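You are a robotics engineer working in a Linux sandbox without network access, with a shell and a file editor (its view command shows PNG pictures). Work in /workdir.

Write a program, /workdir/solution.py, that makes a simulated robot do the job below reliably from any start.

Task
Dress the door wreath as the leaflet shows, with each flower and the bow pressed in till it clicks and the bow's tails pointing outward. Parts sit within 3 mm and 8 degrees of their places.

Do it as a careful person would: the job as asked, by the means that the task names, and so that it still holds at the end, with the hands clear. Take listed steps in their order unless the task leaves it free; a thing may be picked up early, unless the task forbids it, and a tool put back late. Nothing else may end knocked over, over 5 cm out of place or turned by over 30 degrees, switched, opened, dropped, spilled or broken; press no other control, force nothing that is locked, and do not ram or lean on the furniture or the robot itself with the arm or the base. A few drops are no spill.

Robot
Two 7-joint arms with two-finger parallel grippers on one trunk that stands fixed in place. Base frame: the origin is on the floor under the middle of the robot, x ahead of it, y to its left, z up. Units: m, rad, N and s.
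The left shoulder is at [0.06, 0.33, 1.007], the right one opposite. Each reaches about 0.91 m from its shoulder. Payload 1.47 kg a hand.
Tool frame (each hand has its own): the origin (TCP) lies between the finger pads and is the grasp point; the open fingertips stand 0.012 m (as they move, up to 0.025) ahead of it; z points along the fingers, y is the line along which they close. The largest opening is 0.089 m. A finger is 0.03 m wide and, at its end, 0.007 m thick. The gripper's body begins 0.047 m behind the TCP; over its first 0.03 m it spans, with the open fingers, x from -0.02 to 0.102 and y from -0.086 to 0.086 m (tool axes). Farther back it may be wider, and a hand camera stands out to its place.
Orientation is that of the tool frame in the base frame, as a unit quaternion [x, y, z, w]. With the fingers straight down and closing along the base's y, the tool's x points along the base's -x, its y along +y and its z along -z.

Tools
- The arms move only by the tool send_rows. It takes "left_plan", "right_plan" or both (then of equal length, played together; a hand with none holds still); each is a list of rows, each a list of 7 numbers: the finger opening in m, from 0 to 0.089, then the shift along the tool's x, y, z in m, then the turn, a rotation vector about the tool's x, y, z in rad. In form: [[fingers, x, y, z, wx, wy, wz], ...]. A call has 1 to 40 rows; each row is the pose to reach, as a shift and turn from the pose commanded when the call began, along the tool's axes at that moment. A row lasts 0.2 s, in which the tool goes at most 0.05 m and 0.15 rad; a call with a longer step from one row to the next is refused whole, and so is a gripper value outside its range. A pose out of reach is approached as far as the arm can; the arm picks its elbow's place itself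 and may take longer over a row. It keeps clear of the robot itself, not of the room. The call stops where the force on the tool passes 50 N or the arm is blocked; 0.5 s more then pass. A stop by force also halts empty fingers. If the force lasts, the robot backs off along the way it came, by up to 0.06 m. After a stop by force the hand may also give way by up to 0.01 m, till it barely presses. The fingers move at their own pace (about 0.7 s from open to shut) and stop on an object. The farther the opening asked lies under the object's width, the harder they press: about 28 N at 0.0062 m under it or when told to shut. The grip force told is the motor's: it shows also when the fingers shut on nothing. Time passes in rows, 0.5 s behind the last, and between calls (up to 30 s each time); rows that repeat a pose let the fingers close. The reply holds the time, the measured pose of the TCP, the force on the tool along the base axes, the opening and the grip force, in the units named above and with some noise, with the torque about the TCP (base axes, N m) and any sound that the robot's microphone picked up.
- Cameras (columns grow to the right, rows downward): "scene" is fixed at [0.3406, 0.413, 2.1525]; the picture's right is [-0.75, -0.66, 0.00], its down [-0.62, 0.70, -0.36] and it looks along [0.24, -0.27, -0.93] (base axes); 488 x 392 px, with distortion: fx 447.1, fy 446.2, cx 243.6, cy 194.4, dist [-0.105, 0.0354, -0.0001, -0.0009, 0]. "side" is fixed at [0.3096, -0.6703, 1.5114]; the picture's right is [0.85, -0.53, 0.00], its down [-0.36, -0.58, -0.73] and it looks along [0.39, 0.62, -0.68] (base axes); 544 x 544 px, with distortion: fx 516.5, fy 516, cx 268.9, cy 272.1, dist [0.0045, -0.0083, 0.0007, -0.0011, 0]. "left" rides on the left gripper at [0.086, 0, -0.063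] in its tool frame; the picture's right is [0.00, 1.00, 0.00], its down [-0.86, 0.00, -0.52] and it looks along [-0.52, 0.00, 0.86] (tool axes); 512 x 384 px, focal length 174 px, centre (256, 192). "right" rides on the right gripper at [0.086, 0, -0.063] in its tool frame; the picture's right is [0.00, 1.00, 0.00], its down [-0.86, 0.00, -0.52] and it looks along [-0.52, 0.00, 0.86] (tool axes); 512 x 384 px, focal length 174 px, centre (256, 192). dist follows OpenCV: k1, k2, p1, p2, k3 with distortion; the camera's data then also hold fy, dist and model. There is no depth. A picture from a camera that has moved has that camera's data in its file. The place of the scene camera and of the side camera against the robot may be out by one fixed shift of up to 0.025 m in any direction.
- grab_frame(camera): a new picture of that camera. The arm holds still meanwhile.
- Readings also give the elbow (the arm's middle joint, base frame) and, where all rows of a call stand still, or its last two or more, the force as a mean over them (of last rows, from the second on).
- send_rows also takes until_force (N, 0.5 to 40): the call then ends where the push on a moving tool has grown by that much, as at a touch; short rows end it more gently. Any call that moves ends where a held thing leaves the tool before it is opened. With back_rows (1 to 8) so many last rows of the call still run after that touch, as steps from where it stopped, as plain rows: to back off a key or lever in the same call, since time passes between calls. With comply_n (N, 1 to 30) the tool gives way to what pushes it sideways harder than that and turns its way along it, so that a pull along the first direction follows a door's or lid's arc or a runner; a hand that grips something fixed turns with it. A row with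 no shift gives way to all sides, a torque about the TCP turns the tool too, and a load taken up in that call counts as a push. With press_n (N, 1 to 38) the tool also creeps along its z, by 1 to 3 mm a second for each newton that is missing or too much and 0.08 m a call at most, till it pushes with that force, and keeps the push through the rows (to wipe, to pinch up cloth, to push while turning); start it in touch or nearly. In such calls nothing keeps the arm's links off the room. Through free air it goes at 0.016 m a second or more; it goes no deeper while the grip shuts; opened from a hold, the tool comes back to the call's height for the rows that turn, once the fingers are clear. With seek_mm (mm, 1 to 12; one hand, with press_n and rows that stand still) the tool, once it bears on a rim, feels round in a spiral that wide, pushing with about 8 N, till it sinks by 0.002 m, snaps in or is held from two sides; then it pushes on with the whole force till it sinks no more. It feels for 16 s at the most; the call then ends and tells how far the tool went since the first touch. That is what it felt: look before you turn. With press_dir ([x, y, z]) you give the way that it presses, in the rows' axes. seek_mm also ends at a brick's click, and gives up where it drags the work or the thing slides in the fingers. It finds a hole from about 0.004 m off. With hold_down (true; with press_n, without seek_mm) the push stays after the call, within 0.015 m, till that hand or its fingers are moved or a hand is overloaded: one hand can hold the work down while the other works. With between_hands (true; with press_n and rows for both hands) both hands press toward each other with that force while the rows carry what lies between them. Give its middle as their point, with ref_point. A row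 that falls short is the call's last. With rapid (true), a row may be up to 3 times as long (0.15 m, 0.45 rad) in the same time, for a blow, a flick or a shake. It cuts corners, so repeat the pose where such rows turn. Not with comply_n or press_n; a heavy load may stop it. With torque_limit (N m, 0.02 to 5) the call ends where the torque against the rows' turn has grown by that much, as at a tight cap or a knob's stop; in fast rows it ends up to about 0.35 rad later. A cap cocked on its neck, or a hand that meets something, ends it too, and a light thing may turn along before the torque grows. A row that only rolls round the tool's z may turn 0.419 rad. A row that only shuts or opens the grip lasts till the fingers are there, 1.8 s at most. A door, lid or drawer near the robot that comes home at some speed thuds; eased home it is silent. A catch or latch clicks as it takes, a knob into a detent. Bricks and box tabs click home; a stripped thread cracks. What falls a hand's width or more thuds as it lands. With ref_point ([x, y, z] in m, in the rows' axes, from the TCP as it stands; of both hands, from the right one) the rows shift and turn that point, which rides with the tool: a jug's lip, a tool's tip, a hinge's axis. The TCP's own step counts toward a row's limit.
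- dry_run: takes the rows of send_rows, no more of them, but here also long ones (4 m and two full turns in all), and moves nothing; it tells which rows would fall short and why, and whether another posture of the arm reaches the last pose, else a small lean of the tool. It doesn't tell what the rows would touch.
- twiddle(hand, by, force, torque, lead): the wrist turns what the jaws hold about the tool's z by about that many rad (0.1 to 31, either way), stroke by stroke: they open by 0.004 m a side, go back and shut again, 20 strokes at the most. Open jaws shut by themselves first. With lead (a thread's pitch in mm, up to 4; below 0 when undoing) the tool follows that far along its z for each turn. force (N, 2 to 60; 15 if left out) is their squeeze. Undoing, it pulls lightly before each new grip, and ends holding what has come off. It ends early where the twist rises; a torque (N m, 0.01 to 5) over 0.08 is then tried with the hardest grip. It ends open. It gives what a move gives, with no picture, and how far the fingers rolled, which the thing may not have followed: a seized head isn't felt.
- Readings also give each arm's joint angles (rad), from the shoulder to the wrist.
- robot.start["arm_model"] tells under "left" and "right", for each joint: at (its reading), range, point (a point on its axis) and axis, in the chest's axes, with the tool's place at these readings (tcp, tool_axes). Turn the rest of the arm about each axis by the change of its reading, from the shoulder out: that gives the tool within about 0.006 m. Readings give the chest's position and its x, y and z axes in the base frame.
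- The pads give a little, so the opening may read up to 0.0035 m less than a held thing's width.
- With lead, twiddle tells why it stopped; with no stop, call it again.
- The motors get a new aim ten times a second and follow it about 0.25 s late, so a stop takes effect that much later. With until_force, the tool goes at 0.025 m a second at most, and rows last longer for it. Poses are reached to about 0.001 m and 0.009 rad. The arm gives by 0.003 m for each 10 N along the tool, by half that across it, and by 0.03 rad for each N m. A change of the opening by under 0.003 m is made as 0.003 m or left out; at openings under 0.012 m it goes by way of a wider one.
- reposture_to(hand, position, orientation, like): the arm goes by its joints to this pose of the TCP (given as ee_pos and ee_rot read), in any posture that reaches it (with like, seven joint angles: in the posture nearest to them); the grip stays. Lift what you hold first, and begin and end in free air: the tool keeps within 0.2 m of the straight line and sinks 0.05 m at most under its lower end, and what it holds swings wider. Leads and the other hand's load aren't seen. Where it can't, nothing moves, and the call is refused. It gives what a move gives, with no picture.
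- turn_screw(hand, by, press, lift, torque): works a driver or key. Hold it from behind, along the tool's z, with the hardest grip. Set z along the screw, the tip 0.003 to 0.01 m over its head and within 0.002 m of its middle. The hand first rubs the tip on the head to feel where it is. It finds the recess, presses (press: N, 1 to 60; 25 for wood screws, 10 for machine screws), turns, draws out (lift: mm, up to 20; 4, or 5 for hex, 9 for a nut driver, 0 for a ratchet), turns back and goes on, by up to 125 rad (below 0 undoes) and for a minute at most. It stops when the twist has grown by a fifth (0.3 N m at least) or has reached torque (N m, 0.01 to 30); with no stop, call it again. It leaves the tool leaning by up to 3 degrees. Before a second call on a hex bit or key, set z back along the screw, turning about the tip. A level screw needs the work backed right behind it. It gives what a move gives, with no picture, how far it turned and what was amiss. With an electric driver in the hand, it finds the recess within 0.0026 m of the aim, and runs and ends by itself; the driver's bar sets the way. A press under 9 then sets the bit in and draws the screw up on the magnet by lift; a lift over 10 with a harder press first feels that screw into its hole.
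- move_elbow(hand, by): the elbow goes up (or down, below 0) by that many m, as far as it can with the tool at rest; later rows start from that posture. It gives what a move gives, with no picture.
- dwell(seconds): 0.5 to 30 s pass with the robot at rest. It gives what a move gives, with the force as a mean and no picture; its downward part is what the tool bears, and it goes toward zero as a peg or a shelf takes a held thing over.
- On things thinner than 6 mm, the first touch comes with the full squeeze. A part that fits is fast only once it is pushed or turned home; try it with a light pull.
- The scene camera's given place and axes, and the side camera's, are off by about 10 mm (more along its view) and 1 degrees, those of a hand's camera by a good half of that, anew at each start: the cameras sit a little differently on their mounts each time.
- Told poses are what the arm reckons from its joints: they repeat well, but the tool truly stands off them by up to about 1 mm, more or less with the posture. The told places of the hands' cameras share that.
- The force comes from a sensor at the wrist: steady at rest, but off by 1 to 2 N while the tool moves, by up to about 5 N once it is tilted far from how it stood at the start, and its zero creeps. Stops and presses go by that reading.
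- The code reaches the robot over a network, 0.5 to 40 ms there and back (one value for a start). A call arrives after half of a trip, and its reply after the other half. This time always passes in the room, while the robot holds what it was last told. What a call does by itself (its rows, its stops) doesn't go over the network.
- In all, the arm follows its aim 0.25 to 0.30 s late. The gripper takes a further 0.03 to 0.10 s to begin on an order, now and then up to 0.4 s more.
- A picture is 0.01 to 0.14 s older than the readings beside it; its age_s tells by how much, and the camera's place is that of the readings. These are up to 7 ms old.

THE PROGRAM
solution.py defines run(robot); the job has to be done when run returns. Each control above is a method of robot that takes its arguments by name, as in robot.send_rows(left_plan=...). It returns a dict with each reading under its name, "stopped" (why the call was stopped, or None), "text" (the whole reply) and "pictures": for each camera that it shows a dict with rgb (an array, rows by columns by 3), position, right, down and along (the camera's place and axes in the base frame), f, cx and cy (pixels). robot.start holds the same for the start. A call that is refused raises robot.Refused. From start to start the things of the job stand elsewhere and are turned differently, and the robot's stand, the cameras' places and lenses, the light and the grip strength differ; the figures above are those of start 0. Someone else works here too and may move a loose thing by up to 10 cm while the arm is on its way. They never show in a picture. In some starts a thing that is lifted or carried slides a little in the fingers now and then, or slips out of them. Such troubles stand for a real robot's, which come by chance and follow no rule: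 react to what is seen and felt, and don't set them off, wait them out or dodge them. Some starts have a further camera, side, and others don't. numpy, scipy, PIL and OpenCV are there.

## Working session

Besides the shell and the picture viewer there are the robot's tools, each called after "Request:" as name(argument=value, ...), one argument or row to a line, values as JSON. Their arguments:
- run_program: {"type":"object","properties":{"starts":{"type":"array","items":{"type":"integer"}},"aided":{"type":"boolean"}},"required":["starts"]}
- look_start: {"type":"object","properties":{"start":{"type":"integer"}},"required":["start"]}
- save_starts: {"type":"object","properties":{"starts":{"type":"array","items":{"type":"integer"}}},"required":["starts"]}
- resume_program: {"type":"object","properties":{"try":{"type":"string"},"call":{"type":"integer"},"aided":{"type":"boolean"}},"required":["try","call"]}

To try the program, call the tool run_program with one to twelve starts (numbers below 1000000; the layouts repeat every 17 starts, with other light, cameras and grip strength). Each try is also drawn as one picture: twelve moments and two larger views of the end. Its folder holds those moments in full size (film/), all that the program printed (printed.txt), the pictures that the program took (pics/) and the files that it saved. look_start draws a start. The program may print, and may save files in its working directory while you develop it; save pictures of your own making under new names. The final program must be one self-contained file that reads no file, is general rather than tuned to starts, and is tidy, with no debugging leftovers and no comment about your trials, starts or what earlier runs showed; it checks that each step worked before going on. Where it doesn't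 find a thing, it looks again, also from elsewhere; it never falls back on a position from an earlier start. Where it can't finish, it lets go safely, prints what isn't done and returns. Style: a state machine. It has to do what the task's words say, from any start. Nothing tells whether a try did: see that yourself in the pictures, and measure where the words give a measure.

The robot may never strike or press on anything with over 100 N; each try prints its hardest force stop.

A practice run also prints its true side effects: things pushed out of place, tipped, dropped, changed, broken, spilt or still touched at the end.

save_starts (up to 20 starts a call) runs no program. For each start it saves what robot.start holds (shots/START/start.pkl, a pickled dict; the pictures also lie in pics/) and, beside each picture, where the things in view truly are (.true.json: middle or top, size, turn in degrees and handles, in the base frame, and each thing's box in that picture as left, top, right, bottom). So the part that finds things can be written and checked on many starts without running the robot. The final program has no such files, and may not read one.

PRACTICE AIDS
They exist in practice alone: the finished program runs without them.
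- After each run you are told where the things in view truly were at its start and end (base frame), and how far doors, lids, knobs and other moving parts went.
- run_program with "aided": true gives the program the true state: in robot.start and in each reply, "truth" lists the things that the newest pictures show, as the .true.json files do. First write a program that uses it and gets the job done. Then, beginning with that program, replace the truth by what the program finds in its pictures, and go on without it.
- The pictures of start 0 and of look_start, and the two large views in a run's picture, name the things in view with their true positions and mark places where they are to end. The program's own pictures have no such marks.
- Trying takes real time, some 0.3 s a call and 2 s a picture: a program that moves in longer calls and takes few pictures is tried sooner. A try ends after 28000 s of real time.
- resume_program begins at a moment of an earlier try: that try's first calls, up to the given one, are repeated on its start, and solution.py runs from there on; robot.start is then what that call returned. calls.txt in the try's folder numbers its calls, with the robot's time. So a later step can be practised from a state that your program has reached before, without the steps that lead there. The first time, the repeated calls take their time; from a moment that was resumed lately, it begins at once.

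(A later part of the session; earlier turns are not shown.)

```bash
cd /workdir && cat sol/00_head.py sol/10_geometry.py sol/20_arm.py sol/30_view.py
```

```text
"""Dress the door wreath as the leaflet shows.

Both hand cameras are first calibrated on the wreath's sockets.  Each part is then found,
picked, measured in the fingers by the other hand's camera, set on its socket, pressed home
and checked.  Poses are 4 x 4 matrices in the base frame; units are m, rad and N.
"""
from dataclasses import dataclass, field, replace
from enum import Enum, auto
from itertools import product

import cv2
import numpy as np
from scipy.optimize import least_squares
from scipy.spatial.transform import Rotation

rad = np.radians
UP = np.array([0.0, 0.0, 1.0])


class Trouble(Exception):
    """A step did not work out."""


# ---------------------------------------------------------------------------- geometry

def turn(vector):
    return cv2.Rodrigues(np.array(vector, float))[0]


def turn_vector(matrix):
    return Rotation.from_matrix(matrix).as_rotvec()


def pose(position=(0, 0, 0), rotation=np.eye(3)):
    result = np.eye(4)
    result[:3, :3], result[:3, 3] = rotation, position
    return result


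def moved(frame, shift):
    return pose(frame[:3, 3] + shift, frame[:3, :3])


def carry(frame, points):
    return np.asarray(points) @ frame[:3, :3].T + frame[:3, 3]


def unit(vector):
    return vector / np.linalg.norm(vector, axis=-1, keepdims=True)


def heading(angle):
    return np.stack([np.cos(angle), np.sin(angle), np.zeros_like(angle)], -1)


def bearing(vector):
    return np.arctan2(vector[..., 1], vector[..., 0])


def apart(one, other):
    """The level distance between two points."""
    return np.linalg.norm((one - other)[:2])


def wrapped(angle):
    return (angle + np.pi) % (2 * np.pi) - np.pi


def swing(start, end):
    """The shortest turn, as a vector, that takes one direction to another."""
    axis = np.cross(start, end)
    size = np.linalg.norm(axis)
    return axis / size * np.arctan2(size, start @ end) if size > 1e-9 else np.zeros(3)


def tilt(frame):
    return np.arccos(np.clip(frame[2, 2], -1, 1))


def on_its_head(frame):
    return bool(tilt(frame) > rad(100))


def attitude(twist, pitch=0.0, roll=0.0):
    """Tool axes: fingers down with the camera toward `twist`, then pitched camera-up."""
    return turn(UP * twist) @ np.diag([1.0, -1.0, -1.0]) @ turn([roll, pitch, 0.0])


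def attitude_angles(rotation):
    """The inverse of `attitude`."""
    level = turn(swing(rotation[:, 2], -UP)) @ rotation
    roll, pitch, _ = turn_vector(level.T @ rotation)
    return np.array([bearing(level[:, 0]), pitch, roll])


# ---------------------------------------------------------------------------- arms

OPEN = 0.089
CAMERA_MOUNT = pose([0.086, 0.0, -0.063], turn([0, -rad(31.1), 0]) @ turn([0, 0, rad(90)]))
CAMERA_AIM = unit(np.array([-0.4, 0.0, 0.92]))      # a line of sight that the fingers leave free
ARM_LENGTH, WRIST_TO_TCP, WRIST_OFFSET = 0.6488, 0.2468, 0.076
TWIST_RANGE = rad(145)
TRAVEL_HEIGHT, SWING_HEIGHT = 0.875, 0.95
# Joint angles with the elbow up and out; the shoulder can do this in two ways.
EASY_POSTURES = np.array([[-1.6, 0.75, 1.71, 2.15, -0.97, 0.93, 0.56],
                          [1.54, -0.75, -1.43, 2.15, -0.97, 0.93, 0.56]])


def fingertip(gap):
    """How far the fingertips stand ahead of the TCP at this opening."""
    return np.interp(gap, [0, 0.02, 0.035, 0.045, 0.055, 0.07, OPEN],
                     [0.0244, 0.0252, 0.0245, 0.0234, 0.022, 0.0187, 0.0121])


class Link:
    """The connection to the robot, with its newest readings."""

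    def __init__(self, robot):
        self.robot, self.reading = robot, robot.start
        self.clicks = 0

    def send(self, **order):
        try:
            self.reading = self.robot.send_rows(**order)
        except self.robot.Refused as refusal:
            raise Trouble(f"a move was refused: {refusal}")
        self.clicks += "snap" in self.reading["text"]
        return self.reading


class Arm:
    def __init__(self, link, side):
        self.link, self.side = link, side
        self.sign = 1 if side == "left" else -1
        self.shoulder = np.array([0.06, 0.33 * self.sign, 1.007])
        self.parking = pose([0.45, 0.40 * self.sign, 0.98], attitude(0, rad(20)))
        self.asked_gap = OPEN
        self.mount = CAMERA_MOUNT
        self.joint_errors = np.zeros(7)     # how far the joints truly stand off their readings
        self.told_offset = np.zeros(3)      # from the tool's place as pictures tell it to its readings
        self.model = {name: np.array(value) for name, value in link.robot.start["arm_model"][side].items()}
        self.roll_sign = np.sign(-self.model["axis"][6] @ self.model["tool_axes"][2])

    def read(self, name):
        return self.link.reading[f"{self.side}_{name}"]

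    @property
    def pose(self):
        told = pose(self.read("ee_pos"), Rotation.from_quat(self.read("ee_rot")).as_matrix())
        return self.corrected(told, self.joints)

    @property
    def gap(self):
        return self.read("finger_gap")

    @property
    def grip_force(self):
        return self.read("grasp_force")

    @property
    def joints(self):
        return np.array(self.read("joint angles"))

    @property
    def wrist_flipped(self):
        forearm_roll, wrist_bend = self.joints[4:6]
        return wrist_bend < 0 or abs(forearm_roll) > 2.7

    def pose_at(self, joints):
        frame, model = pose(self.shoulder[2] * UP), self.model
        for point, axis, angle in zip(model["point"], model["axis"], joints - model["at"]):
            frame = frame @ pose(point, turn(angle * unit(axis))) @ pose(-point)
        return frame @ pose(model["tcp"], model["tool_axes"].T)

    def corrected(self, told, joints):
        """The tool's true pose, for one that the robot reckons from these readings of the joints."""
        return self.pose_at(joints + self.joint_errors) @ np.linalg.inv(self.pose_at(joints)) @ told

    def azimuth(self, point):
        return bearing(point - self.shoulder)

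    def slack(self, position, direction):
        """Spare reach with the TCP at `position` and the fingers along `direction`."""
        span = position - WRIST_TO_TCP * direction - self.shoulder
        along = np.sum(span * direction, -1)
        across = np.linalg.norm(span - along[..., None] * direction, axis=-1)
        return ARM_LENGTH - np.hypot(along, across - WRIST_OFFSET)

    def coordinates(self, frame, wrist_roll=0.0):
        """Position, twist, pitch and roll; the twist lies on the turn that the wrist allows."""
        angles = attitude_angles(frame[:3, :3])
        middle = self.azimuth(frame[:3, 3]) + wrist_roll
        angles[0] = middle + wrapped(angles[0] - middle)
        return np.r_[frame[:3, 3], angles]

    def path(self, stops, step):
        """Poses, one for each row, from the present pose through the stops."""
        here = self.coordinates(self.pose, np.clip(self.roll_sign * self.joints[6], -0.5, 0.5))
        poses = []
        for stop in stops:
            there = self.coordinates(stop)
            change = there - here
            rows = max(np.linalg.norm(change[:3]) / step, np.linalg.norm(change[3:]) / 0.12)
            if rows < 0.03 and stop is not stops[-1]:
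                continue
            for share in np.linspace(0, 1, int(rows) + 2)[1:]:
                point = here + share * change
                poses.append(pose(point[:3], attitude(*point[3:])))
            here = there
        return poses

    def rows(self, poses):
        steps = np.linalg.inv(self.pose) @ np.array(poses)
        return [[self.asked_gap, *s[:3, 3].tolist(), *turn_vector(s[:3, :3]).tolist()] for s in steps]

    def send(self, rows, **options):
        return self.link.send(**{f"{self.side}_plan": rows}, **options)

    def can_follow(self, *stops):
        poses = self.path(stops, 0.1)
        kept = np.unique(np.linspace(0, len(poses) - 1, 40).round().astype(int))
        try:
            reply = self.link.robot.dry_run(**{f"{self.side}_plan": self.rows([poses[k] for k in kept])})
        except self.link.robot.Refused:
            return False
        return "every row is in reach" in reply["text"]

    def miss(self, goal):
        """How far the tool is from a pose, with turns counted at a lever of 0.05 m."""
        error = np.linalg.inv(goal) @ self.pose
        return np.linalg.norm(np.r_[error[:3, 3], 0.05 * turn_vector(error[:3, :3])])

    def move(self, *stops, step=0.04, within=0.003):
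        """Go through free air; a stop on the way or a missed goal is a trouble."""
        goal = stops[-1]
        for _ in range(3):
            poses = self.path(stops, step) + [goal] * 2
            for first in range(0, len(poses), 20):
                stretch = poses[first:first + 20]
                reply = self.send(self.rows(stretch))
                if reply["stopped"]:
                    raise Trouble(reply["stopped"])
                if self.miss(stretch[-1]) > 0.01:
                    break
            if not within < self.miss(goal) < 0.03:
                break
            stops = [goal]
        if self.miss(goal) > max(within, 0.0015):
            raise Trouble(f"the {self.side} arm fell short")

    def reposture(self, goal, like):
        """Go to a pose by the joints, in a posture like the one given; tell whether it went."""
        try:
            self.link.reading = self.link.robot.reposture_to(
                hand=self.side, position=goal[:3, 3].tolist(), like=like.tolist(),
                orientation=Rotation.from_matrix(goal[:3, :3]).as_quat().tolist())
        except self.link.robot.Refused:
            return False
        return self.miss(goal) < 0.01

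    def unwind(self):
        """Go to an easy posture in small steps of the joints, which a loaded hand can also take."""
        easy = min(EASY_POSTURES, key=lambda posture: np.abs(posture - self.joints).sum())
        for joints in np.linspace(self.joints, easy, int(np.abs(easy - self.joints).max() / 0.3) + 2)[1:]:
            self.reposture(self.raised(self.pose_at(joints), SWING_HEIGHT, -np.inf), joints)

    def feel(self, goal, force=2.0, step=0.004):
        """Go straight to a pose until something is touched; tell whether it was."""
        poses = self.path([goal], step)
        return bool(self.send(self.rows(poses[:40]), until_force=force)["stopped"])

    def set_gap(self, gap):
        self.asked_gap = float(np.clip(gap, 0, OPEN))
        return self.send([[self.asked_gap, 0, 0, 0, 0, 0, 0]] * 3)

    def grip(self, hold):
        """Close in small steps, so as not to crush the part; tell whether it is held."""
        for under in np.arange(-0.0026, 0.011, 0.0031):
            self.set_gap(hold.width - under)
            if self.grip_force > hold.force:
                return under > -0.002 and self.holds()
        return False

    def holds(self):
        return self.grip_force > 1.5 and self.gap > 0.0015

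    def within_reach(self, frame, spare=0.012):
        """The pose, drawn toward the shoulder as far as needed."""
        while self.slack(frame[:3, 3], frame[:3, 2]) < spare:
            frame = moved(frame, -0.005 * heading(self.azimuth(frame[:3, 3])))
        return frame

    def raised(self, frame, height, spare=0.004):
        return self.within_reach(moved(frame, UP * max(0.0, height - frame[2, 3])), spare)

    def get_to(self, goal, *ahead, within=0.003):
        """Go to a pose over the things on the table, in a posture that also reaches `ahead`.

        Tells whether the arm found a way.
        """
        def straight():
            stops = [self.raised(self.pose, TRAVEL_HEIGHT), self.raised(goal, TRAVEL_HEIGHT), goal]
            if not self.can_follow(*stops, *ahead):
                return False
            self.move(*stops, within=within)
            return True

        if not self.wrist_flipped and straight():
            return True
        place = self.pose[:3, 3]
        backed = moved(self.pose, -0.04 * ramp(place[0], 0.55, 0.6) * heading(self.azimuth(place)))
        self.move(self.raised(backed, SWING_HEIGHT, 0.04), within=np.inf)
        if self.pose[2, 3] > TRAVEL_HEIGHT:
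            if self.reposture(self.raised(goal, SWING_HEIGHT, 0.02), EASY_POSTURES[0]) and straight():
                return True
            self.unwind()
        return straight()

    def travel(self, goal, within=0.003):
        if not self.get_to(goal, within=within):
            raise Trouble(f"the {self.side} arm cannot reach there")

    def park(self):
        if self.miss(self.parking) > 0.03:
            self.travel(self.parking, within=0.02)

    def viewpoint(self, target, distance, rotation, floor):
        """A pose no lower than `floor` from which the hand camera sees the target."""
        position = target - rotation @ (distance * CAMERA_AIM + CAMERA_MOUNT[:3, 3])
        position[2] = max(position[2], floor)
        return self.within_reach(pose(position, rotation))

    def look(self):
        picture = self.link.robot.grab_frame(camera=self.side)["pictures"][self.side]
        return View(picture, self)


# ---------------------------------------------------------------------------- pictures

# Hue range in degrees, and the saturations between which a pixel fades into the colour.
COLOURS = {
    "green": (72, 150, 0.12, 0.34),
    "red": (-8, 15, 0.12, 0.52),
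    "pink": (-48, -3, 0.10, 0.32),
    "purple": (240, 310, 0.10, 0.32),
    "blue": (203, 238, 0.16, 0.52),
    "yellow": (39, 70, 0.18, 0.66),
    "amber": (36, 56, 0.25, 0.66),
    "brown": (20, 41, 0.14, 0.28),
    "wood": (21, 39, 0.16, 0.38),
    "loop": (-25, 10, 0.06, 0.24),
}
LOOK_ALIKE = ({"red", "pink"}, {"yellow", "amber"}, {"green"}, {"purple"})


def ramp(value, low, high):
    return np.clip((value - low) / (high - low), 0, 1)


def shade(rgb, colour):
    """How much, from 0 to 1, each pixel has of a colour."""
    hue, saturation, value = cv2.split(cv2.cvtColor(rgb, cv2.COLOR_RGB2HSV))
    if colour == "white":
        return ramp(saturation, 0.35, 0.15) * ramp(value, 0.15, 0.3)
    first, last, faint, full = COLOURS[colour]
    off = np.abs((hue - (first + last) / 2 + 180) % 360 - 180) - (last - first) / 2
    return ramp(off, 3, -3) * ramp(saturation, faint, full) * ramp(saturation * value, 0.02, 0.05)


def blackness(rgb):
    """1 where a picture shows the black fingers, or nothing."""
    brightest = rgb.max(-1)
    return ((brightest < 0.33) & (np.ptp(rgb, axis=-1) < 0.02 + 0.1 * brightest)).astype(np.float32)


def disc(radius):
    return cv2.getStructuringElement(cv2.MORPH_ELLIPSE, (2 * radius + 1,) * 2)


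def summit(image):
    """The row and column of an image's highest inner cell, to a fraction of a cell."""
    inner = image[1:-1, 1:-1]
    i, j = np.add(np.unravel_index(inner.argmax(), inner.shape), 1)
    fine = [(a - c) / min(2 * (a - 2 * b + c), -1e-9) for a, b, c in (image[i - 1:i + 2, j], image[i, j - 1:j + 2])]
    return np.array([i, j]) + np.clip(fine, -1, 1)


class Chart:
    """A level grid of points round a centre, for looking at a plane from straight above."""

    def __init__(self, centre, half, cell):
        self.centre, self.cell = np.array(centre, float), cell
        self.half = np.round(np.broadcast_to(half, 2) / cell).astype(int)
        self.points = self.point(np.moveaxis(np.indices(2 * self.half + 1), 0, -1))

    def point(self, index):
        level = (np.asarray(index) - self.half) * self.cell
        return self.centre + np.concatenate([level, np.zeros_like(level[..., :1])], -1)

    def index(self, points):
        return (points[..., :2] - self.centre[:2]) / self.cell + self.half

    def lookup(self, image, points):
        index = np.clip(np.round(self.index(points)).astype(int), 0, 2 * self.half)
        return image[index[..., 0], index[..., 1]]

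    def rings(self, image, *bands):
        """For each cell, the weighted sum of the image's means over bands (inner, outer, weight)."""
        size = int(max(outer for _, outer, _ in bands) / self.cell) + 2
        radius = np.hypot(*np.mgrid[-size:size + 1, -size:size + 1]) * self.cell
        kernel = 0
        for inner, outer, weight in bands:
            band = ramp(np.minimum(radius - inner if inner else 1, outer - radius), -self.cell, self.cell)
            kernel = kernel + weight * band / band.sum()
        return cv2.filter2D(image, -1, kernel.astype(np.float32))


class View:
    """A picture from a hand camera, white-balanced, with the pose that it was taken from."""
    HAND_ROW = 325          # from here down the picture shows only the hand

    def __init__(self, picture, arm):
        told = pose(picture["position"], np.array([picture[k] for k in ("right", "down", "along")]).T)
        self.arm, self.joints, self.told = arm, arm.joints, told @ np.linalg.inv(CAMERA_MOUNT)
        self.told_offset = arm.read("ee_pos") - self.told[:3, 3]
        self.focal, self.middle = picture["f"], np.array([picture["cx"], picture["cy"]], float)
        rgb = cv2.GaussianBlur(picture["rgb"].astype(np.float32), (0, 0), 0.5)
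        sample = rgb[:250:3, ::3].reshape(-1, 3)
        bright = sample[sample.min(1) >= np.percentile(sample.min(1), 60)]
        self.rgb = rgb / np.maximum(np.median(bright, axis=0), 1)

    @property
    def tool(self):
        return self.arm.corrected(moved(self.told, self.arm.told_offset), self.joints)

    @property
    def camera(self):
        return self.tool @ self.arm.mount

    def project(self, points):
        local = carry(np.linalg.inv(self.camera), points)
        return local[..., :2] / np.maximum(local[..., 2:], 1e-3) * self.focal + self.middle

    def sample(self, points):
        """The picture's colours at a grid of points; black where it does not show them."""
        pixels = self.project(points).astype(np.float32)
        return cv2.remap(self.rgb[:self.HAND_ROW], pixels[..., 0], pixels[..., 1], cv2.INTER_LINEAR)
```

```bash
cd /workdir && cat sol/40_wreath.py sol/50_parts.py
```

```text
# ---------------------------------------------------------------------------- the wreath

SOCKETS = 13                        # counted anticlockwise from the hanging loop
COLLARED = (1, 4, 8, 11)            # these stand higher than the others
SOCKET_STEP = 2 * np.pi / SOCKETS
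SOCKET_RISE, COLLAR_RISE = 0.027, 0.004
NOMINAL_TABLE = 0.74
TABLE_HALF_LENGTH = 0.66            # the wreath lies in the middle


@dataclass
class Wreath:
    """The wreath as one arm sees it.  It can turn round its fixed middle."""
    centre: np.ndarray              # at the height of the socket tops
    angle: float                    # toward the hanging loop
    radius: float = 0.12

    @property
    def table(self):
        return self.centre[2] - SOCKET_RISE

    def outward(self, socket):
        return self.angle + (np.asarray(socket) + 0.5) * SOCKET_STEP

    def top(self, socket):
        rise = COLLAR_RISE * np.isin(socket, COLLARED)
        return self.centre + self.radius * heading(self.outward(socket)) + np.multiply.outer(rise, UP)

    def seated(self, kind, socket):
        """The pose that a part ends in."""
        return pose(self.top(socket) - kind.seat * UP, turn(UP * self.outward(socket)))


def loop_angle(view, centre):
    """The direction of the hanging loop from the wreath's middle, or None."""
    chart = Chart(centre - 0.012 * UP, 0.21, 0.0015)
    match = chart.rings(shade(view.sample(chart.points), "loop"),
                        (0.008, 0.016, 1.0), (0, 0.005, -1.0), (0.020, 0.027, -1.5))
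    angles = rad(np.arange(0.0, 360.0))
    scores = np.max([chart.lookup(match, chart.centre + r * heading(angles))
                     for r in np.arange(0.150, 0.170, 0.002)], axis=0)
    return wrapped(angles[scores.argmax()]) if scores.max() > 0.1 else None


def find_wreath(view):
    """The wreath's rough place from one picture, or None."""
    chart = Chart([0.72, 0.0, NOMINAL_TABLE + 0.02], (0.4, 0.6), 0.003)
    match = chart.rings(shade(view.sample(chart.points), "brown"),
                        (0.098, 0.138, 1.0), (0, 0.07, -1.0), (0.158, 0.17, -0.5))
    if match.max() < 0.5:
        return None
    centre = chart.point(np.unravel_index(match.argmax(), match.shape))
    centre[2] = NOMINAL_TABLE + SOCKET_RISE
    angle = loop_angle(view, centre)
    return None if angle is None else Wreath(centre, angle)


def socket_match(view, chart):
    """How much each cell looks like the middle of a socket's brass rim."""
    rgb = view.sample(chart.points)
    brass = 0.5 * (rgb[..., 0] + rgb[..., 1]) - 0.7 * rgb[..., 2]
    return chart.rings(brass, (0.0037, 0.0064, 1.0), (0, 0.0034, -0.6), (0.0068, 0.0082, -0.4))


def sight_socket(view, guess, reach):
    """The top of a socket within `reach` of a guess at its height, or None."""
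    chart = Chart(guess, reach + 0.009, 0.0004)
    pixel = view.project(guess)
    if np.any(np.abs(pixel - view.middle) > view.middle - 12):
        return None
    match = socket_match(view, chart)
    match[np.linalg.norm(chart.points - guess, axis=-1) > reach + 0.001] = 0
    top = chart.point(summit(match))
    return top if match.max() > 0.06 and apart(top, guess) < reach else None


def align_sockets(view, wreath, sockets, shift, spin, stretch):
    """The wreath, shifted, turned and scaled within these bounds to lie on the sockets seen."""
    chart = Chart(wreath.centre + 0.001 * UP, 0.16, 0.0006)
    match = cv2.GaussianBlur(cv2.dilate(np.clip(socket_match(view, chart), 0, 0.25), np.ones((3, 3))), (0, 0), 1.5)
    steps = np.arange(-shift, shift + 1e-6, 0.0015)
    shifts = np.array([(x, y, 0) for x in steps for y in steps])
    best = (-1, wreath)
    for change, scale in product(np.arange(-spin, spin + 1e-6, 0.01), np.arange(-stretch, stretch + 1e-6, 0.01)):
        trial = Wreath(wreath.centre, wreath.angle + change, wreath.radius * (1 + scale))
        scores = chart.lookup(match, trial.top(sockets) + shifts[:, None]).sum(1)
        if scores.max() > best[0]:
            best = (scores.max(), Wreath(wreath.centre + shifts[scores.argmax()], trial.angle, trial.radius))
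    return best[1]


def calibrate(arm, views, wreath):
    """Fit the arm's errors and the wreath's place to the sockets in several pictures.

    The unknowns are the shift and turn of the camera on its mount, the errors of the joints,
    and the wreath's centre, angle and radius.
    """
    def adopt(x):
        arm.mount, arm.joint_errors = CAMERA_MOUNT @ pose(x[:3], turn(x[3:6])), x[6:13]
        return Wreath(x[13:16], x[16], x[17])

    def errors(x):
        tops = adopt(x).top(every)
        return np.r_[(np.array([view.project(tops) for view in views]) - pixels)[seen].ravel(), (x - start) / leeway]

    every = np.arange(SOCKETS)
    x = start = np.r_[np.zeros(13), wreath.centre, wreath.angle, wreath.radius]
    leeway = np.r_[[0.04] * 3, [0.05] * 3, [0.012] * 7, [1.0] * 4, 0.0005]
    adopt(x)
    guesses = [align_sockets(view, wreath, every, 0.027, 0.1, 0.08) for view in views]
    for reach in (0.004, 0.003, 0.002):
        pixels = np.full((len(views), SOCKETS, 2), np.nan)
        for n, k in product(range(len(views)), every):
            top = sight_socket(views[n], guesses[n].top(k), reach)
            if top is not None:
                pixels[n, k] = views[n].project(top)
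        seen = np.isfinite(pixels[..., 0])
        if seen.mean() < 0.4:
            return None
        fit = least_squares(errors, x, loss="cauchy" if reach < 0.004 else "soft_l1", f_scale=0.4, x_scale=0.001)
        x = fit.x
        guesses = [adopt(x)] * len(views)
    misses = np.hypot(*fit.fun[:2 * seen.sum()].reshape(-1, 2).T)
    return guesses[0] if np.sum(misses < 0.7) > 0.4 * seen.size else None

# ---------------------------------------------------------------------------- the parts

@dataclass(eq=False)
class Hold:
    """A way to pinch a part."""
    height: float                   # of the pinch, on the stem's line
    width: float
    across: np.ndarray = None       # the line that the fingers close along; None: any, square to the stem
    floor: float = -np.inf          # the fingers stay between these heights of the part
    ceiling: float = np.inf
    depth: float = 0.007            # how far the fingertips best reach past the pinch
    skew: float = rad(12)           # how far the fingers may close off that line
    force: float = 4.0              # the fingers stop closing once they press harder than this


@dataclass(eq=False)
class Kind:
    """A kind of part.  Its frame has the origin at the foot and z up the stem."""
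    name: str
    colours: tuple                  # the first is the colour that it is found by
    pieces: list                    # convex pieces: (points, index of the colour or None)
    head: np.ndarray                # the middle of the first colour
    patch: float                    # the radius that this colour covers
    radius: float
    height: float
    holds: list
    lean: float = 0.0               # its tilt when it lies on its side
    round: bool = True              # whether it looks the same when turned about its stem
    seat: float = 0.020             # how far its foot ends below the top of the socket

    @property
    def points(self):
        return np.concatenate([points for points, _ in self.pieces])


def lathe(*profile):
    """Points on rings, given as (radius, height) in mm."""
    circle = heading(np.arange(20) * np.pi / 10)
    return 0.001 * np.concatenate([r * circle + h * UP for r, h in profile])


def mirrored(points):
    """A piece given in mm, and its mirror image across the part's x axis."""
    return [0.001 * np.array(points) * [1, side, 1] for side in (1, -1)]


STEM, CALYX = lathe((2.2, 0), (2.8, 1), (2.8, 20)), lathe((6, 20), (10.5, 25))
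BY_THE_STEM = Hold(0.006, 0.006, ceiling=0.0195, depth=0.006)       # for a part that lies on its head


def gerbera(colour):
    petals, core = lathe((11, 25), (26.4, 27.2), (26.4, 28.7), (18, 32)), lathe((6.4, 33.3), (4, 35.3))
    return Kind(f"{colour} gerbera", (colour, "green"), [(STEM, 1), (CALYX, 1), (petals, 0), (core, None)],
                0.029 * UP, 0.025, 0.027, 0.036, [Hold(0.0275, 0.0515)], rad(47))


def rose(colour):
    petals = lathe((9, 24), (14.9, 28.2), (16.2, 33.6), (16.2, 38.9), (13.9, 42.8))
    return Kind(f"{colour} rose", (colour, "green"), [(STEM, 1), (lathe((6, 20), (9.5, 24)), 1), (petals, 0)],
                0.034 * UP, 0.016, 0.018, 0.044, [Hold(0.034, 0.0352, depth=0.009, skew=rad(35))], rad(63))


def daisy():
    petals, core = lathe((11, 25), (21.5, 26.8), (21.5, 28.3), (15, 31)), lathe((6.6, 33.1), (4, 35.5))
    return Kind("daisy", ("amber", "green"), [(STEM, 1), (CALYX, 1), (petals, None), (core, 0)],
                0.034 * UP, 0.0063, 0.023, 0.036, [Hold(0.0275, 0.0433)], rad(53))


def collar():
    leaf = np.concatenate(mirrored([(10, 2.8, 1.7), (22, 7.6, 3), (31, 8.5, 3), (36, 7.1, 2.5), (39.1, 2, 2.5)]))
    pieces = [(leaf @ turn(UP * k * 2 * np.pi / 7).T, 0) for k in range(7)]
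    pieces += [(lathe((9.6, 0), (9.6, 10)), 0), (lathe((6.6, 7.1)), None)]
    return Kind("collar", ("green",), pieces, 0.003 * UP, 0.033, 0.039, 0.010,
                [Hold(0.0085, 0.0215, floor=0.0036, depth=0.004, skew=rad(6), force=15)], round=False, seat=0.011)


def bow():
    """The tails point along its x axis."""
    loop = [(x * side, y, z) for side in (1, -1)
            for x, y, z in [(4.3, 6, 26), (4.3, 6, 33), (9, 22, 24.8), (9, 22, 38.5), (12.1, 29.5, 31)]]
    tail = [(5, 0, 24.9), (5, 7.7, 24.9), (31.8, 12.7, 24.2)]
    blue = mirrored(loop) + mirrored(tail + [(37.4, 7.2, 24.2)]) + mirrored(tail + [(32.6, 20.3, 24.2)])
    blue.append(0.001 * np.array(list(product((-6.3, 6.3), (-6, 6), (23, 36.6)))))
    holds = [Hold(0.031, 0.0595, np.array([0.0, 1, 0]), skew=rad(15)),
             Hold(0.032, 0.015, np.array([1.0, 0, 0]), floor=0.027, depth=0.004, skew=rad(15))]
    return Kind("bow", ("blue", "green"), [(points, 0) for points in blue] + [(STEM, 1), (lathe((5, 20), (7, 23)), 1)],
                np.array([0.005, 0, 0.029]), 0.03, 0.036, 0.038, holds, rad(33), round=False)


COLLAR, DAISY, BOW = collar(), daisy(), bow()
YELLOW, RED, PINK, PURPLE = gerbera("yellow"), gerbera("red"), rose("pink"), rose("purple")
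KINDS = (COLLAR, YELLOW, RED, PINK, PURPLE, DAISY, BOW)

# The leaflet, step by step: what goes on which socket.
LEAFLET = [(COLLAR, 1), (COLLAR, 4), (COLLAR, 11), (COLLAR, 8),
           (YELLOW, 11), (RED, 8), (YELLOW, 1), (RED, 4),
           (PINK, 2), (PURPLE, 5), (PINK, 10), (PURPLE, 7),
           (DAISY, 12), (DAISY, 9), (DAISY, 0), (DAISY, 3),
           (BOW, 6)]
```

```bash
cd /workdir && cat sol/60_fit.py sol/70_plan.py
```

```text
# ---------------------------------------------------------------------------- seeing parts

def spot_parts(view, kind, table):
    """Rough places of the heads of this kind that a picture shows, each with how clear it is."""
    chart = Chart([0.71, view.camera[1, 3], table + min(kind.head[2], 0.026)], (0.27, 0.4), 0.002)
    rgb = view.sample(chart.points)
    patch = shade(rgb, kind.colours[0])
    match = chart.rings(patch, (0, 0.9 * kind.patch, 1.0), (kind.patch + 0.005, kind.patch + 0.012, -0.8))
    if kind is DAISY:               # its core or, from behind, its calyx among white petals
        tinted = 1 - shade(rgb, "white")
        calyx = chart.rings(shade(rgb, "green"), (0, 0.008, 0.6)) - chart.rings(tinted, (0.015, 0.025, 1.5))
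        match = np.maximum(match - chart.rings(tinted, (0.009, 0.015, 0.6)), calyx)
    if kind.name.endswith("rose"):
        match -= chart.rings(shade(rgb, "red"), (0, 0.02, 1.0))
    peaks = np.argwhere((match == cv2.dilate(match, np.ones((21, 21)))) & (match > 0.24))
    return [(chart.point(peak), match[tuple(peak)]) for peak in peaks]


def smoothed(image, blur):
    return cv2.GaussianBlur(image, (0, 0), blur)


class Window:
    """A square cut from a picture round a part, for matching the part's outline.

    Poses are taken in `frame`: the base frame, or the tool frame of a hand that holds the part.
    `beside` lists other parts, with their poses in the base frame, that are not to be taken for this one.
    """
    HALF, CELL, FINE = 52, 0.001, 4

    def __init__(self, view, kind, centre, frame=np.eye(4), stem_only=False, beside=()):
        camera = view.camera
        sight = carry(frame, centre) - camera[:3, 3]
        camera = pose(camera[:3, 3], turn(swing(camera[:3, 2], unit(sight))) @ camera[:3, :3])
        self.kind, self.depth, self.stem_only = kind, np.linalg.norm(sight), stem_only
        self.from_frame = np.linalg.inv(camera) @ frame
        self.v, self.u = (np.mgrid[-self.HALF:self.HALF, -self.HALF:self.HALF] + 0.5) * self.CELL
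        self.rgb = view.sample(carry(camera, np.dstack([self.u, self.v, np.full_like(self.u, self.depth)])))
        self.seen = np.dstack([shade(self.rgb, colour) for colour in kind.colours])
        hidden = cv2.dilate(cv2.erode(blackness(self.rgb), np.ones((2, 2))), np.ones((4, 4)))
        self.weight = np.dstack([1 - hidden] * len(kind.colours))
        self.weight[..., 0] *= not stem_only
        for (other, part), (n, colour) in product(beside, enumerate(kind.colours)):
            if any({colour, other.colours[0]} <= group for group in LOOK_ALIKE):
                covered = self.outline([other.points], np.linalg.inv(frame) @ part)
                self.weight[..., n] *= 1 - cv2.dilate(covered, disc(3))

    def paint(self, pieces, part):
        """Convex pieces as the camera would see them, each in the layer that it names."""
        local = self.from_frame @ part
        canvas = np.zeros((2 * self.HALF * self.FINE,) * 2 + (3,), np.uint8)
        pieces = [(carry(local, points), layer) for points, layer in pieces]
        for points, layer in sorted(pieces, key=lambda piece: -np.linalg.norm(piece[0].mean(0))):
            cells = points[:, :2] / np.maximum(points[:, 2:], 0.01) * self.depth / self.CELL + self.HALF
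            hull = cv2.convexHull(np.round(8 * (cells * self.FINE - 0.5)).astype(np.int32))
            cv2.fillConvexPoly(canvas, hull, [255 * (layer == k) for k in range(3)], cv2.LINE_8, 3)
        return cv2.resize(canvas, (2 * self.HALF,) * 2, interpolation=cv2.INTER_AREA) * np.float32(1 / 255)

    def outline(self, bodies, part=np.eye(4)):
        return self.paint([(np.array(points), 0) for points in bodies], part)[..., 0]

    def draw(self, part):
        return self.paint(self.kind.pieces, part)[..., :len(self.kind.colours)]

    def errors(self, part, blur):
        return smoothed((self.draw(part) - self.seen) * self.weight, blur).ravel()

    def overlap(self, part):
        """How well, from 0 to 1, the drawn part and the colours in and near it agree."""
        drawn = self.draw(part)
        near = cv2.dilate(drawn, np.ones((9, 9))).reshape(drawn.shape) * self.weight
        return np.sum(np.minimum(drawn, self.seen) * near) / (np.sum(np.maximum(drawn, self.seen) * near) + 1)

    def texture(self):
        """The fine pattern of light and dark, evened out for the lighting."""
        grey = np.log(self.rgb.sum(-1) + 0.1)
        detail = smoothed(grey, 0.7) - smoothed(grey, 2.5)
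        return detail / np.sqrt(smoothed(detail ** 2, 4) + 1e-4)

    def ray(self):
        """A point of the part, with the camera's place and the plane square to its sight of that point."""
        point, patch = (0.016 * UP, 0.016) if self.stem_only else (self.kind.head, self.kind.patch)
        colour = (self.seen * self.weight)[..., int(self.stem_only)] ** 2
        if self.kind is DAISY and not self.stem_only:
            colour = colour * cv2.blur(shade(self.rgb, "white"), (25, 25)) ** 3
        middle = np.zeros(2)
        for margin in (0.02, 0.012, 0.006, 0.004):
            mass = colour * (np.hypot(self.u - middle[0], self.v - middle[1]) < patch + margin) + 1e-9
            middle = np.array([np.sum(mass * self.u), np.sum(mass * self.v)]) / mass.sum()
        camera = np.linalg.inv(self.from_frame)
        line = camera[:3, :3] @ unit(np.r_[middle, self.depth])
        return point, camera[:3, 3], np.eye(3) - np.outer(line, line)


class Fit:
    """A part's pose as matched to some windows."""

    def __init__(self, windows, part):
        self.windows, self.part, self.kind = windows, part, windows[0].kind

    def errors(self, blur):
        return np.concatenate([window.errors(self.part, blur) for window in self.windows])

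    def misfit(self, blur=1.5):
        return float(np.sum(self.errors(blur) ** 2))

    def overlaps(self):
        return np.array([window.overlap(self.part) for window in self.windows])

    def nudged(self, shift=(0, 0, 0), spin=(0, 0, 0)):
        """The fit with the part moved along, and turned about, its own axes at its head."""
        head = pose(self.kind.head)
        return Fit(self.windows, self.part @ head @ pose(shift, turn(spin)) @ np.linalg.inv(head))

    def refined(self, blurs, tilting=True):
        """A better fit nearby, by one damped Gauss-Newton step for each blur."""
        def tried(change):
            return fit.nudged(change[:3], change[3:])

        steps = np.diag([0.0006] * 3 + [0.035] * 3)[[True] * 3 + [tilting] * 2 + [not self.kind.round]]
        fit = self
        for blur in blurs:
            slopes = np.array([tried(step / 2).errors(blur) - tried(-step / 2).errors(blur) for step in steps])
            change = np.linalg.solve(slopes @ slopes.T + 0.01 * np.eye(len(steps)), -slopes @ fit.errors(blur))
            change *= 8 / max(8, np.abs(change).max())
            fit = min((tried(share * change @ steps) for share in (0, 0.5, 1, 2)), key=lambda f: f.misfit(blur))
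        return fit


def best_fit(open_windows, kind, guess, rotations, tilting=True):
    """Match a part whose head is near `guess`, starting from the likeliest of these rotations."""
    def at_guess(rotation):
        return pose(guess - rotation @ kind.head, rotation)

    def on_rays(rotation):
        pulls = [(eye - rotation @ point, plane) for point, eye, plane in rays]
        pulls.append((at_guess(rotation)[:3, 3], 0.01 * np.eye(3)))
        foot = np.linalg.solve(sum(plane for _, plane in pulls), sum(plane @ point for point, plane in pulls))
        return pose(foot, rotation)

    rays = [window.ray() for window in open_windows(guess)]
    windows = open_windows(carry(on_rays(rotations[0]), kind.head))
    trials = [Fit(windows, place(rotation)) for place in (on_rays, at_guess) for rotation in rotations]
    trials = sorted(trials, key=lambda trial: trial.misfit(2.5))[:3] + trials[:1]
    best = min((trial.refined((2.5, 2.5, 1.5), tilting) for trial in trials), key=Fit.misfit)
    return best.refined((1.5, 0.8, 0.8, 0.8), tilting)


SPINS = [turn(UP * angle) for angle in np.arange(16) * np.pi / 8]


def upright_turns(kind):
    if kind is COLLAR:
        return [turn(UP * angle) for angle in np.arange(5) * 2 * np.pi / 35]
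    return SPINS[:1] if kind.round else SPINS


def resting_turns(kind):
    """Rotations in which a part may have come to rest."""
    leans = [] if kind is COLLAR else [(0, kind.lean)]
    if kind.round:                  # on its rim
        leans.append((0, rad(90)))
    if kind is BOW:                 # on its back, on either loop, or on its head
        leans += list(rad([(0, -75), (47, 0), (-47, 0), (0, 170)]))
    flipped = [turn([np.pi, 0, 0])] if kind.round else []
    return upright_turns(kind) + flipped + [spin @ turn([*lean, 0]) for lean in leans for spin in SPINS]


def fit_resting(views, kind, guess, beside, tilting=True):
    """Match a part that lies or stands near `guess`; a slight tilt counts only if it shows clearly."""
    fit = best_fit(lambda head: [Window(view, kind, head, beside=beside) for view in views], kind, guess,
                   resting_turns(kind) if tilting else upright_turns(kind), tilting)
    if tilting and tilt(fit.part) < rad(22):
        righting = fit.part[:3, :3].T @ swing(fit.part[:3, 2], UP)
        upright = fit.nudged(spin=righting).refined((0.8, 0.8), tilting=False)
        if upright.misfit(0.8) < 1.3 * fit.misfit(0.8):
            return upright
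    return fit


def finger_bodies(gap):
    """The ends of the fingers, as convex pieces in the tool frame."""
    blade = [(0.011, 0), (0.0138, -0.0012), (0.015, -0.004), (0.015, -0.045)], 0.007
    rib = [(0.003, -0.008), (0.009, -0.014), (0.009, -0.045)], 0.012
    inner, tip = gap / 2 + 0.0005, fingertip(gap)
    return [[(edge * x, side * (inner + y), tip + z) for x, z in profile for y in (0, thick) for edge in (1, -1)]
            for profile, thick in (blade, rib) for side in (1, -1)]


def on_fingers(view, tool, gap, kind):
    """The tool's pose, shifted across the line of sight to where a picture shows its fingers."""
    tip = fingertip(gap)
    ends = list(product((-0.02, 0.02), (-gap / 2 - 0.016, gap / 2 + 0.016), (tip + 0.004, tip - 0.014)))
    for _ in range(3):
        window = Window(view, kind, tip * UP, tool)
        light = np.minimum(window.rgb.max(-1) + 0.5 * window.seen.max(-1), 0.7)
        edges = (smoothed(light, 1.5) - light) * cv2.erode(np.float32(light > 0), np.ones((9, 9)))
        drawn = window.outline(finger_bodies(gap))
        pattern = (smoothed(drawn, 0.6) - smoothed(drawn, 1.5)) * window.outline([ends])
        down, right = summit(cv2.matchTemplate(edges, pattern[4:-4, 4:-4], cv2.TM_CCORR)) - 4
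        tool = tool @ pose(0.9 * window.CELL * np.array([right, down, 0]) @ window.from_frame[:3, :3])
    return tool


def fit_held(kind, expected, gap, shots, beside):
    """A held part's pose in the tool frame, and how well each picture agrees.

    `shots` pairs pictures, the holder's own first, with the holder's poses.  The other hand's
    camera sees petals and ribbon edge-on, where they have no clear outline, so it goes by the stem.
    """
    def open_windows(head):
        windows = [Window(view, kind, head, frame, n > 0 and kind is not COLLAR, beside)
                   for n, ((view, _), frame) in enumerate(zip(shots, frames))]
        for window in windows:
            if window.stem_only:
                window.weight *= 1 - window.outline(finger_bodies(gap))[..., None]
        return windows

    frames = [on_fingers(view, tool, gap, kind) for view, tool in shots]
    spins = (0,) if kind.round else (0, -0.3, 0.3)
    rotations = [turn([0, pitch, 0]) @ expected[:3, :3] @ turn(UP * spin)
                 for pitch in (0, -0.3, 0.3, -0.6, 0.6, -0.9, 0.9) for spin in spins]
    fit = best_fit(open_windows, kind, carry(expected, kind.head), rotations)
    return np.linalg.inv(shots[0][1]) @ frames[0] @ fit.part, fit.overlaps()


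def likeness(kind, held, before, now):
    """How alike, up to 1, a held part looks in two of the holder's pictures."""
    first, second = (Window(view, kind, carry(held, kind.head), view.tool) for view in (before, now))
    inside = cv2.erode(first.outline([points for points, _ in kind.pieces], held), np.ones((3, 3))) > 0.9
    one, other = first.texture()[inside], second.texture()[inside]
    return one @ other / (np.linalg.norm(one) * np.linalg.norm(other) + 1e-6)

# ---------------------------------------------------------------------------- planning

RACK_HEIGHT, PLATE_HEIGHT = 0.020, 0.009
FINGER_HALF_WIDTH = 0.015
APPROACH = 0.035
DETOUR = 4.0            # the cost of laying a part down and taking it anew


def hand_points(closed, opened):
    """Points on the hand's outside in the tool frame, with the fingers anywhere between two gaps."""
    tip = fingertip(closed)
    end = [(x, tip) for x in (-0.011, -0.005, 0, 0.005, 0.011)]
    end += [(side * x, tip - back) for side in (1, -1) for x, back in ((0.014, 0.001), (0.015, 0.004))]
    points = [(x, y, z) for x, z in end for y in (closed / 2 + 0.001, opened / 2 + 0.002, opened / 2 + 0.007)]
    points += [(x, y, tip - back) for x in (-0.015, 0, 0.015) for back in (0.009, 0.016, 0.026)
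               for y in (closed / 2 + 0.001, opened / 2 + 0.012)]
    points += [(x, opened / 2 + out, z) for x in (-0.018, 0.018) for out, z in ((0.025, -0.015), (0.05, -0.045))]
    points += [(x, y, z) for x, half, z in ((0.024, 0.052, -0.047), (-0.024, 0.052, -0.047), (0.102, 0.013, -0.047),
                                            (-0.056, 0.021, -0.078), (-0.056, 0.021, -0.098), (-0.056, 0.021, -0.116),
                                            (-0.05, 0.04, -0.16), (-0.055, 0.05, -0.22)) for y in (0, half / 2, half)]
    return np.concatenate([np.array(points) * [1, side, 1] for side in (1, -1)])


class Relief:
    """The heights of the things round a place."""

    def __init__(self, centre, wreath, placed):
        self.table = wreath.table
        self.chart = Chart([*centre[:2], self.table], 0.2, 0.002)
        self.heights = np.full(self.chart.points.shape[:2], self.table, np.float32)
        self.from_middle = self.distance(wreath.centre)
        self.add(self.from_middle < 0.147, self.table + PLATE_HEIGHT)
        self.add((self.from_middle > 0.083) & (self.from_middle < 0.147), self.table + RACK_HEIGHT)
        for socket in range(SOCKETS):
            self.add(self.distance(wreath.top(socket)) < 0.007, wreath.top(socket)[2])
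        for kind, socket in placed:
            top = wreath.top(socket)
            self.add(self.distance(top) < kind.radius, top[2] - kind.seat + kind.height)

    def distance(self, point):
        return np.linalg.norm(self.chart.points[..., :2] - point[:2], axis=-1)

    def add(self, mask, height):
        grown = cv2.dilate(mask.astype(np.uint8), np.ones((3, 3))) > 0
        self.heights[grown] = np.maximum(self.heights[grown], height)

    def hull(self, cells):
        mask = np.zeros(self.heights.shape, np.uint8)
        return cv2.fillConvexPoly(mask, cv2.convexHull(np.round(cells[:, ::-1]).astype(np.int32)), 1)

    def add_seen(self, views, kind, part, others):
        """Add the racks, and the loose parts of the kinds `others`, that all the pictures agree on."""
        def agreed(colour, rise):
            shots = [view.sample(self.chart.points + rise * UP) for view in views]
            shades = np.array([shade(rgb, colour) for rgb in shots])
            hidden = np.array([blackness(rgb) for rgb in shots])
            return (np.maximum(shades, hidden).min(0) > 0.5) & (shades.max(0) > 0.5)

        def cleaned(mask, size=3):
            return cv2.morphologyEx((mask & (self.from_middle > 0.15)).astype(np.uint8), cv2.MORPH_OPEN, np.ones((size, size)))

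        count, labels = cv2.connectedComponents(cleaned(agreed("wood", RACK_HEIGHT), 5))
        for label in range(1, count):
            self.add(self.hull(np.argwhere(labels == label)), self.table + RACK_HEIGHT)
        own = cv2.dilate(self.hull(self.chart.index(carry(part, kind.points))), np.ones((5, 5))) > 0
        for other in others:
            rises = (0.003,) if other is COLLAR else (0.016, 0.023, 0.03, 0.037)
            mask = cleaned(np.any([agreed(other.colours[0], rise) for rise in rises], axis=0) & ~own)
            if other is DAISY:          # only its small core has a colour
                gerberas = cv2.dilate(cv2.morphologyEx(mask, cv2.MORPH_OPEN, disc(6)), disc(5))
                mask = cv2.dilate(mask * (1 - gerberas), disc(8)) * ~own
            self.add(mask, self.table + other.height + (0 if other is COLLAR else 0.004))

    def clearance(self, positions, rotations, points):
        """For each pose, the height of its lowest point over what is under that point."""
        world = positions[:, None] + points @ rotations.transpose(0, 2, 1)
        return np.min(world[..., 2] - self.chart.lookup(self.heights, world), axis=1)


def attitudes(twists, pitches, rolls):
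    """Every combination of these angles, as rows, and its tool axes."""
    angles = np.array(list(product(twists, pitches, rolls)))
    level = Rotation.from_rotvec(angles[:, :1] * UP).as_matrix() @ attitude(0.0)
    return angles, level @ Rotation.from_rotvec(angles[:, [2, 1]] @ np.eye(3)[:2]).as_matrix()


def reach_cost(arm, positions, rotations, lift, least_pitch=rad(-31)):
    """How awkward each tool pose is for the arm, there and lifted; infinite if out of its reach."""
    fingers = rotations[:, :, 2]
    slack = np.minimum(arm.slack(positions, fingers), arm.slack(positions + lift * UP, fingers))
    level = rotations[:, :, 0] + fingers * rotations[:, 2:, 0] / (1.0001 - fingers[:, 2:])
    twist = np.abs(wrapped(bearing(level) - arm.azimuth(positions)))
    pitch, roll = np.arcsin(rotations[:, 2, 0]), np.abs(np.arcsin(rotations[:, 2, 1]))
    cost = (ramp(slack, 0.015, 0.0) ** 2 + 0.4 * (twist / rad(90)) ** 2 + 0.3 * (pitch / rad(45)) ** 2
            + 2 * ramp(pitch, rad(48), rad(68)) + ramp(pitch, rad(-10), rad(-30)) + 0.5 * (roll / rad(20)) ** 2)
    possible = (slack > 0.0012) & (twist < TWIST_RANGE) & (fingers[:, 2] < -np.cos(rad(68))) & (pitch > least_pitch)
    return np.where(possible, cost, np.inf)


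@dataclass
class Grasp:
    hold: Hold
    tool: np.ndarray
    opening: float
    cost: float

    def above(self):
        """Where the fingers start from: straight up, as far as they can with the part between them."""
        closing = self.tool[:3, 1]
        return moved(self.tool, APPROACH * unit(UP - closing * closing[2]))

    def is_like(self, other):
        cosine = (np.sum(self.tool[:3, :3] * other.tool[:3, :3]) - 1) / 2
        return cosine > np.cos(rad(22)) and apart(self.tool[:3, 3], other.tool[:3, 3]) < 0.025


def pinched_width(points, positions, rotations, tip):
    """For each tool pose, how wide these points are where the finger pads meet them."""
    x, y, z = np.moveaxis((points - positions[:, None]) @ rotations, -1, 0)
    y = y * (np.abs(x) < FINGER_HALF_WIDTH - 0.002) * (z < tip - 0.002)
    return 2 * np.minimum(y.max(1), -y.min(1))


def plan_grasps(arm, kind, part, relief, failed):
    """Ways to take a part, other than those that have failed, the best first."""
    axis = part[:3, 2]
    line = bearing(part[:3, 0] if kind is BOW else axis) if kind is BOW or tilt(part) > rad(20) else arm.azimuth(part[:3, 3])
    _, axes = attitudes(line + rad(np.arange(0, 360, 10)), rad(np.arange(-30, 66, 5)), rad(np.arange(-25, 26, 5)))
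    grasps = []
    for hold in kind.holds + [BY_THE_STEM] * (kind is not COLLAR and on_its_head(part)):
        pinch = carry(part, hold.height * UP)
        closing = axes[:, :, 1]
        skew = np.arcsin(np.abs(closing @ axis)) if hold.across is None else np.arccos(
            np.minimum(np.abs(closing @ part[:3, :3] @ hold.across), 1))
        rotations, skew = axes[skew < hold.skew], skew[skew < hold.skew]
        best = np.full(len(rotations), np.inf)
        chosen = [None] * len(rotations)
        for depth, side in product((0.004, 0.0055, 0.007, 0.009, 0.0005, -0.003, -0.006), (0, -0.006, 0.006, -0.0105, 0.0105)):
            positions = pinch - rotations @ [side, 0, fingertip(hold.width) - depth]
            cost = (reach_cost(arm, positions, rotations, APPROACH) + 1.5 * (skew / hold.skew) ** 2 + 3 * (skew / rad(30)) ** 2
                    + 0.6 * (side / 0.0105) ** 2 + 1.5 * ((depth - hold.depth) / 0.005) ** 2)
            if depth < 0.004:           # a last resort, for a round head that lies in a narrow place
                live = np.flatnonzero((cost < best) & (best > DETOUR))
                widths = np.zeros(len(cost))
                widths[live] = pinched_width(carry(part, kind.points), positions[live], rotations[live], fingertip(hold.width))
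                cost = np.where((widths > 0.83 * hold.width) & kind.round, cost + DETOUR, np.inf)
            for spare in (0.014, 0.008):
                live = np.flatnonzero(cost < best)
                points = hand_points(hold.width, hold.width + spare)
                clearance = relief.clearance(positions[live], rotations[live], points)
                fingers = points[points[:, 2] > -0.02]
                heights = fingers @ (axis @ rotations[live]).T + (positions[live] - part[:3, 3]) @ axis
                clearance[(heights.min(0) < hold.floor) | (heights.max(0) > hold.ceiling)] = -1
                total = cost[live] + ramp(clearance, 0.004, 0.0) + (0.014 - spare) / 0.008
                for n, value in zip(live[clearance > 0.0005], total[clearance > 0.0005]):
                    if value < best[n]:
                        best[n], chosen[n] = value, Grasp(hold, pose(positions[n], rotations[n]), hold.width + spare, value)
        grasps += [grasp for grasp in chosen if grasp is not None and not any(map(grasp.is_like, failed))]
    return sorted(grasps, key=lambda grasp: grasp.cost)


@dataclass
class Placing:
    """A tool pose with the held part's foot at the top of its socket, and how deep it may go."""
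    tool: np.ndarray
    depth: float
    cost: float


RELEASE = 0.008         # how much wider than a part the fingers open to let it go


def plan_placings(arm, kind, held, gap, wreath, socket, relief):
    """Ways to put a held part on its socket, the best first; `held` is its pose in the tool frame."""
    spins = rad(np.arange(0, 360, 10))
    upright = Rotation.from_rotvec(np.outer(wreath.outward(socket) + spins, UP)).as_matrix()
    rotations = upright @ held[:3, :3].T
    positions = wreath.top(socket) - rotations @ held[:3, 3]
    spare = relief.clearance(positions, rotations, hand_points(gap, gap + RELEASE)) - 0.002
    cost = reach_cost(arm, positions - 0.012 * UP, rotations, 0.03) + 1.5 * ramp(spare, min(kind.seat, 0.014), 0.005)
    if kind is BOW:
        cost[1:] += 1.5             # it would have to be turned in its socket
    return [Placing(pose(positions[n], rotations[n]), min(spare[n], kind.seat - 0.004), cost[n])
            for n in np.argsort(cost) if np.isfinite(cost[n]) and spare[n] > 0.006]


def stem_pitch(held):
    """The tool's pitch at which a held part stands most nearly upright."""
    return np.arctan2(held[0, 2], -held[2, 2])


def best_grasps(arm, kind, part, relief, wreath, socket, round_socket, failed=()):
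    """Grasps with the cost of taking and placing the part, the best first."""
    found, lowest = [], np.inf
    for grasp in plan_grasps(arm, kind, part, relief, failed):
        if grasp.cost > lowest + 0.5:
            break
        held = np.linalg.inv(grasp.tool) @ part
        placings = plan_placings(arm, kind, held, grasp.hold.width, wreath, socket, round_socket)
        least_tilt = abs(stem_pitch(held) - np.clip(stem_pitch(held), rad(-45), rad(65)))
        detour = DETOUR + 12 * ramp(least_tilt, rad(70), rad(100))      # beyond that it falls on its head
        found.append((grasp.cost + min([placing.cost for placing in placings[:1]] + [detour]), grasp))
        lowest = min(lowest, found[-1][0])
    return sorted(found, key=lambda entry: entry[0])


def plan_setdowns(arm, kind, held, gap, spot, relief):
    """Ways to lay a held part down on a spot, as (cost, tool pose, pose that it comes to rest in)."""
    _, rotations = attitudes(rad(np.arange(0, 360, 10)), rad(np.arange(-50, 66, 5)), rad(np.arange(-25, 26, 5)))
    turned = rotations @ held[:3, :3]
    lean = np.arccos(np.clip(turned[:, 2, 2], -1, 1))
    lowest = np.min(turned[:, 2] @ kind.points.T, axis=1)
    feet = spot - turned @ (0.6 * kind.head) * [1, 1, 0] - np.outer(lowest, UP)
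    positions = feet - rotations @ held[:3, 3]
    cost = reach_cost(arm, positions, rotations, APPROACH, rad(-51)) + 20 * ramp(lean, rad(75), rad(90))
    cost += ((lean - kind.lean) / rad(20 if kind.lean else 5)) ** 2
    live = np.flatnonzero(np.isfinite(cost))
    drop = np.maximum(0.002 - relief.clearance(positions[live], rotations[live], hand_points(gap, gap + RELEASE)), 0)
    positions[live, 2] += drop
    cost[live] += (drop / 0.004) ** 2
    directions = np.round(bearing(turned[:, :, 2]) / rad(30)) % 12 * (kind.lean > 0)
    setdowns = []
    for direction in np.unique(directions[np.isfinite(cost)]):
        n = np.argmin(np.where(directions == direction, cost, np.inf))
        resting = turn(UP * direction * rad(30)) @ turn([0, kind.lean, 0])
        foot = spot - resting @ (0.6 * kind.head) * [1, 1, 0] - UP * np.min(kind.points @ resting[2])
        setdowns.append((cost[n], pose(positions[n], rotations[n]), pose(foot, resting)))
    return setdowns
```

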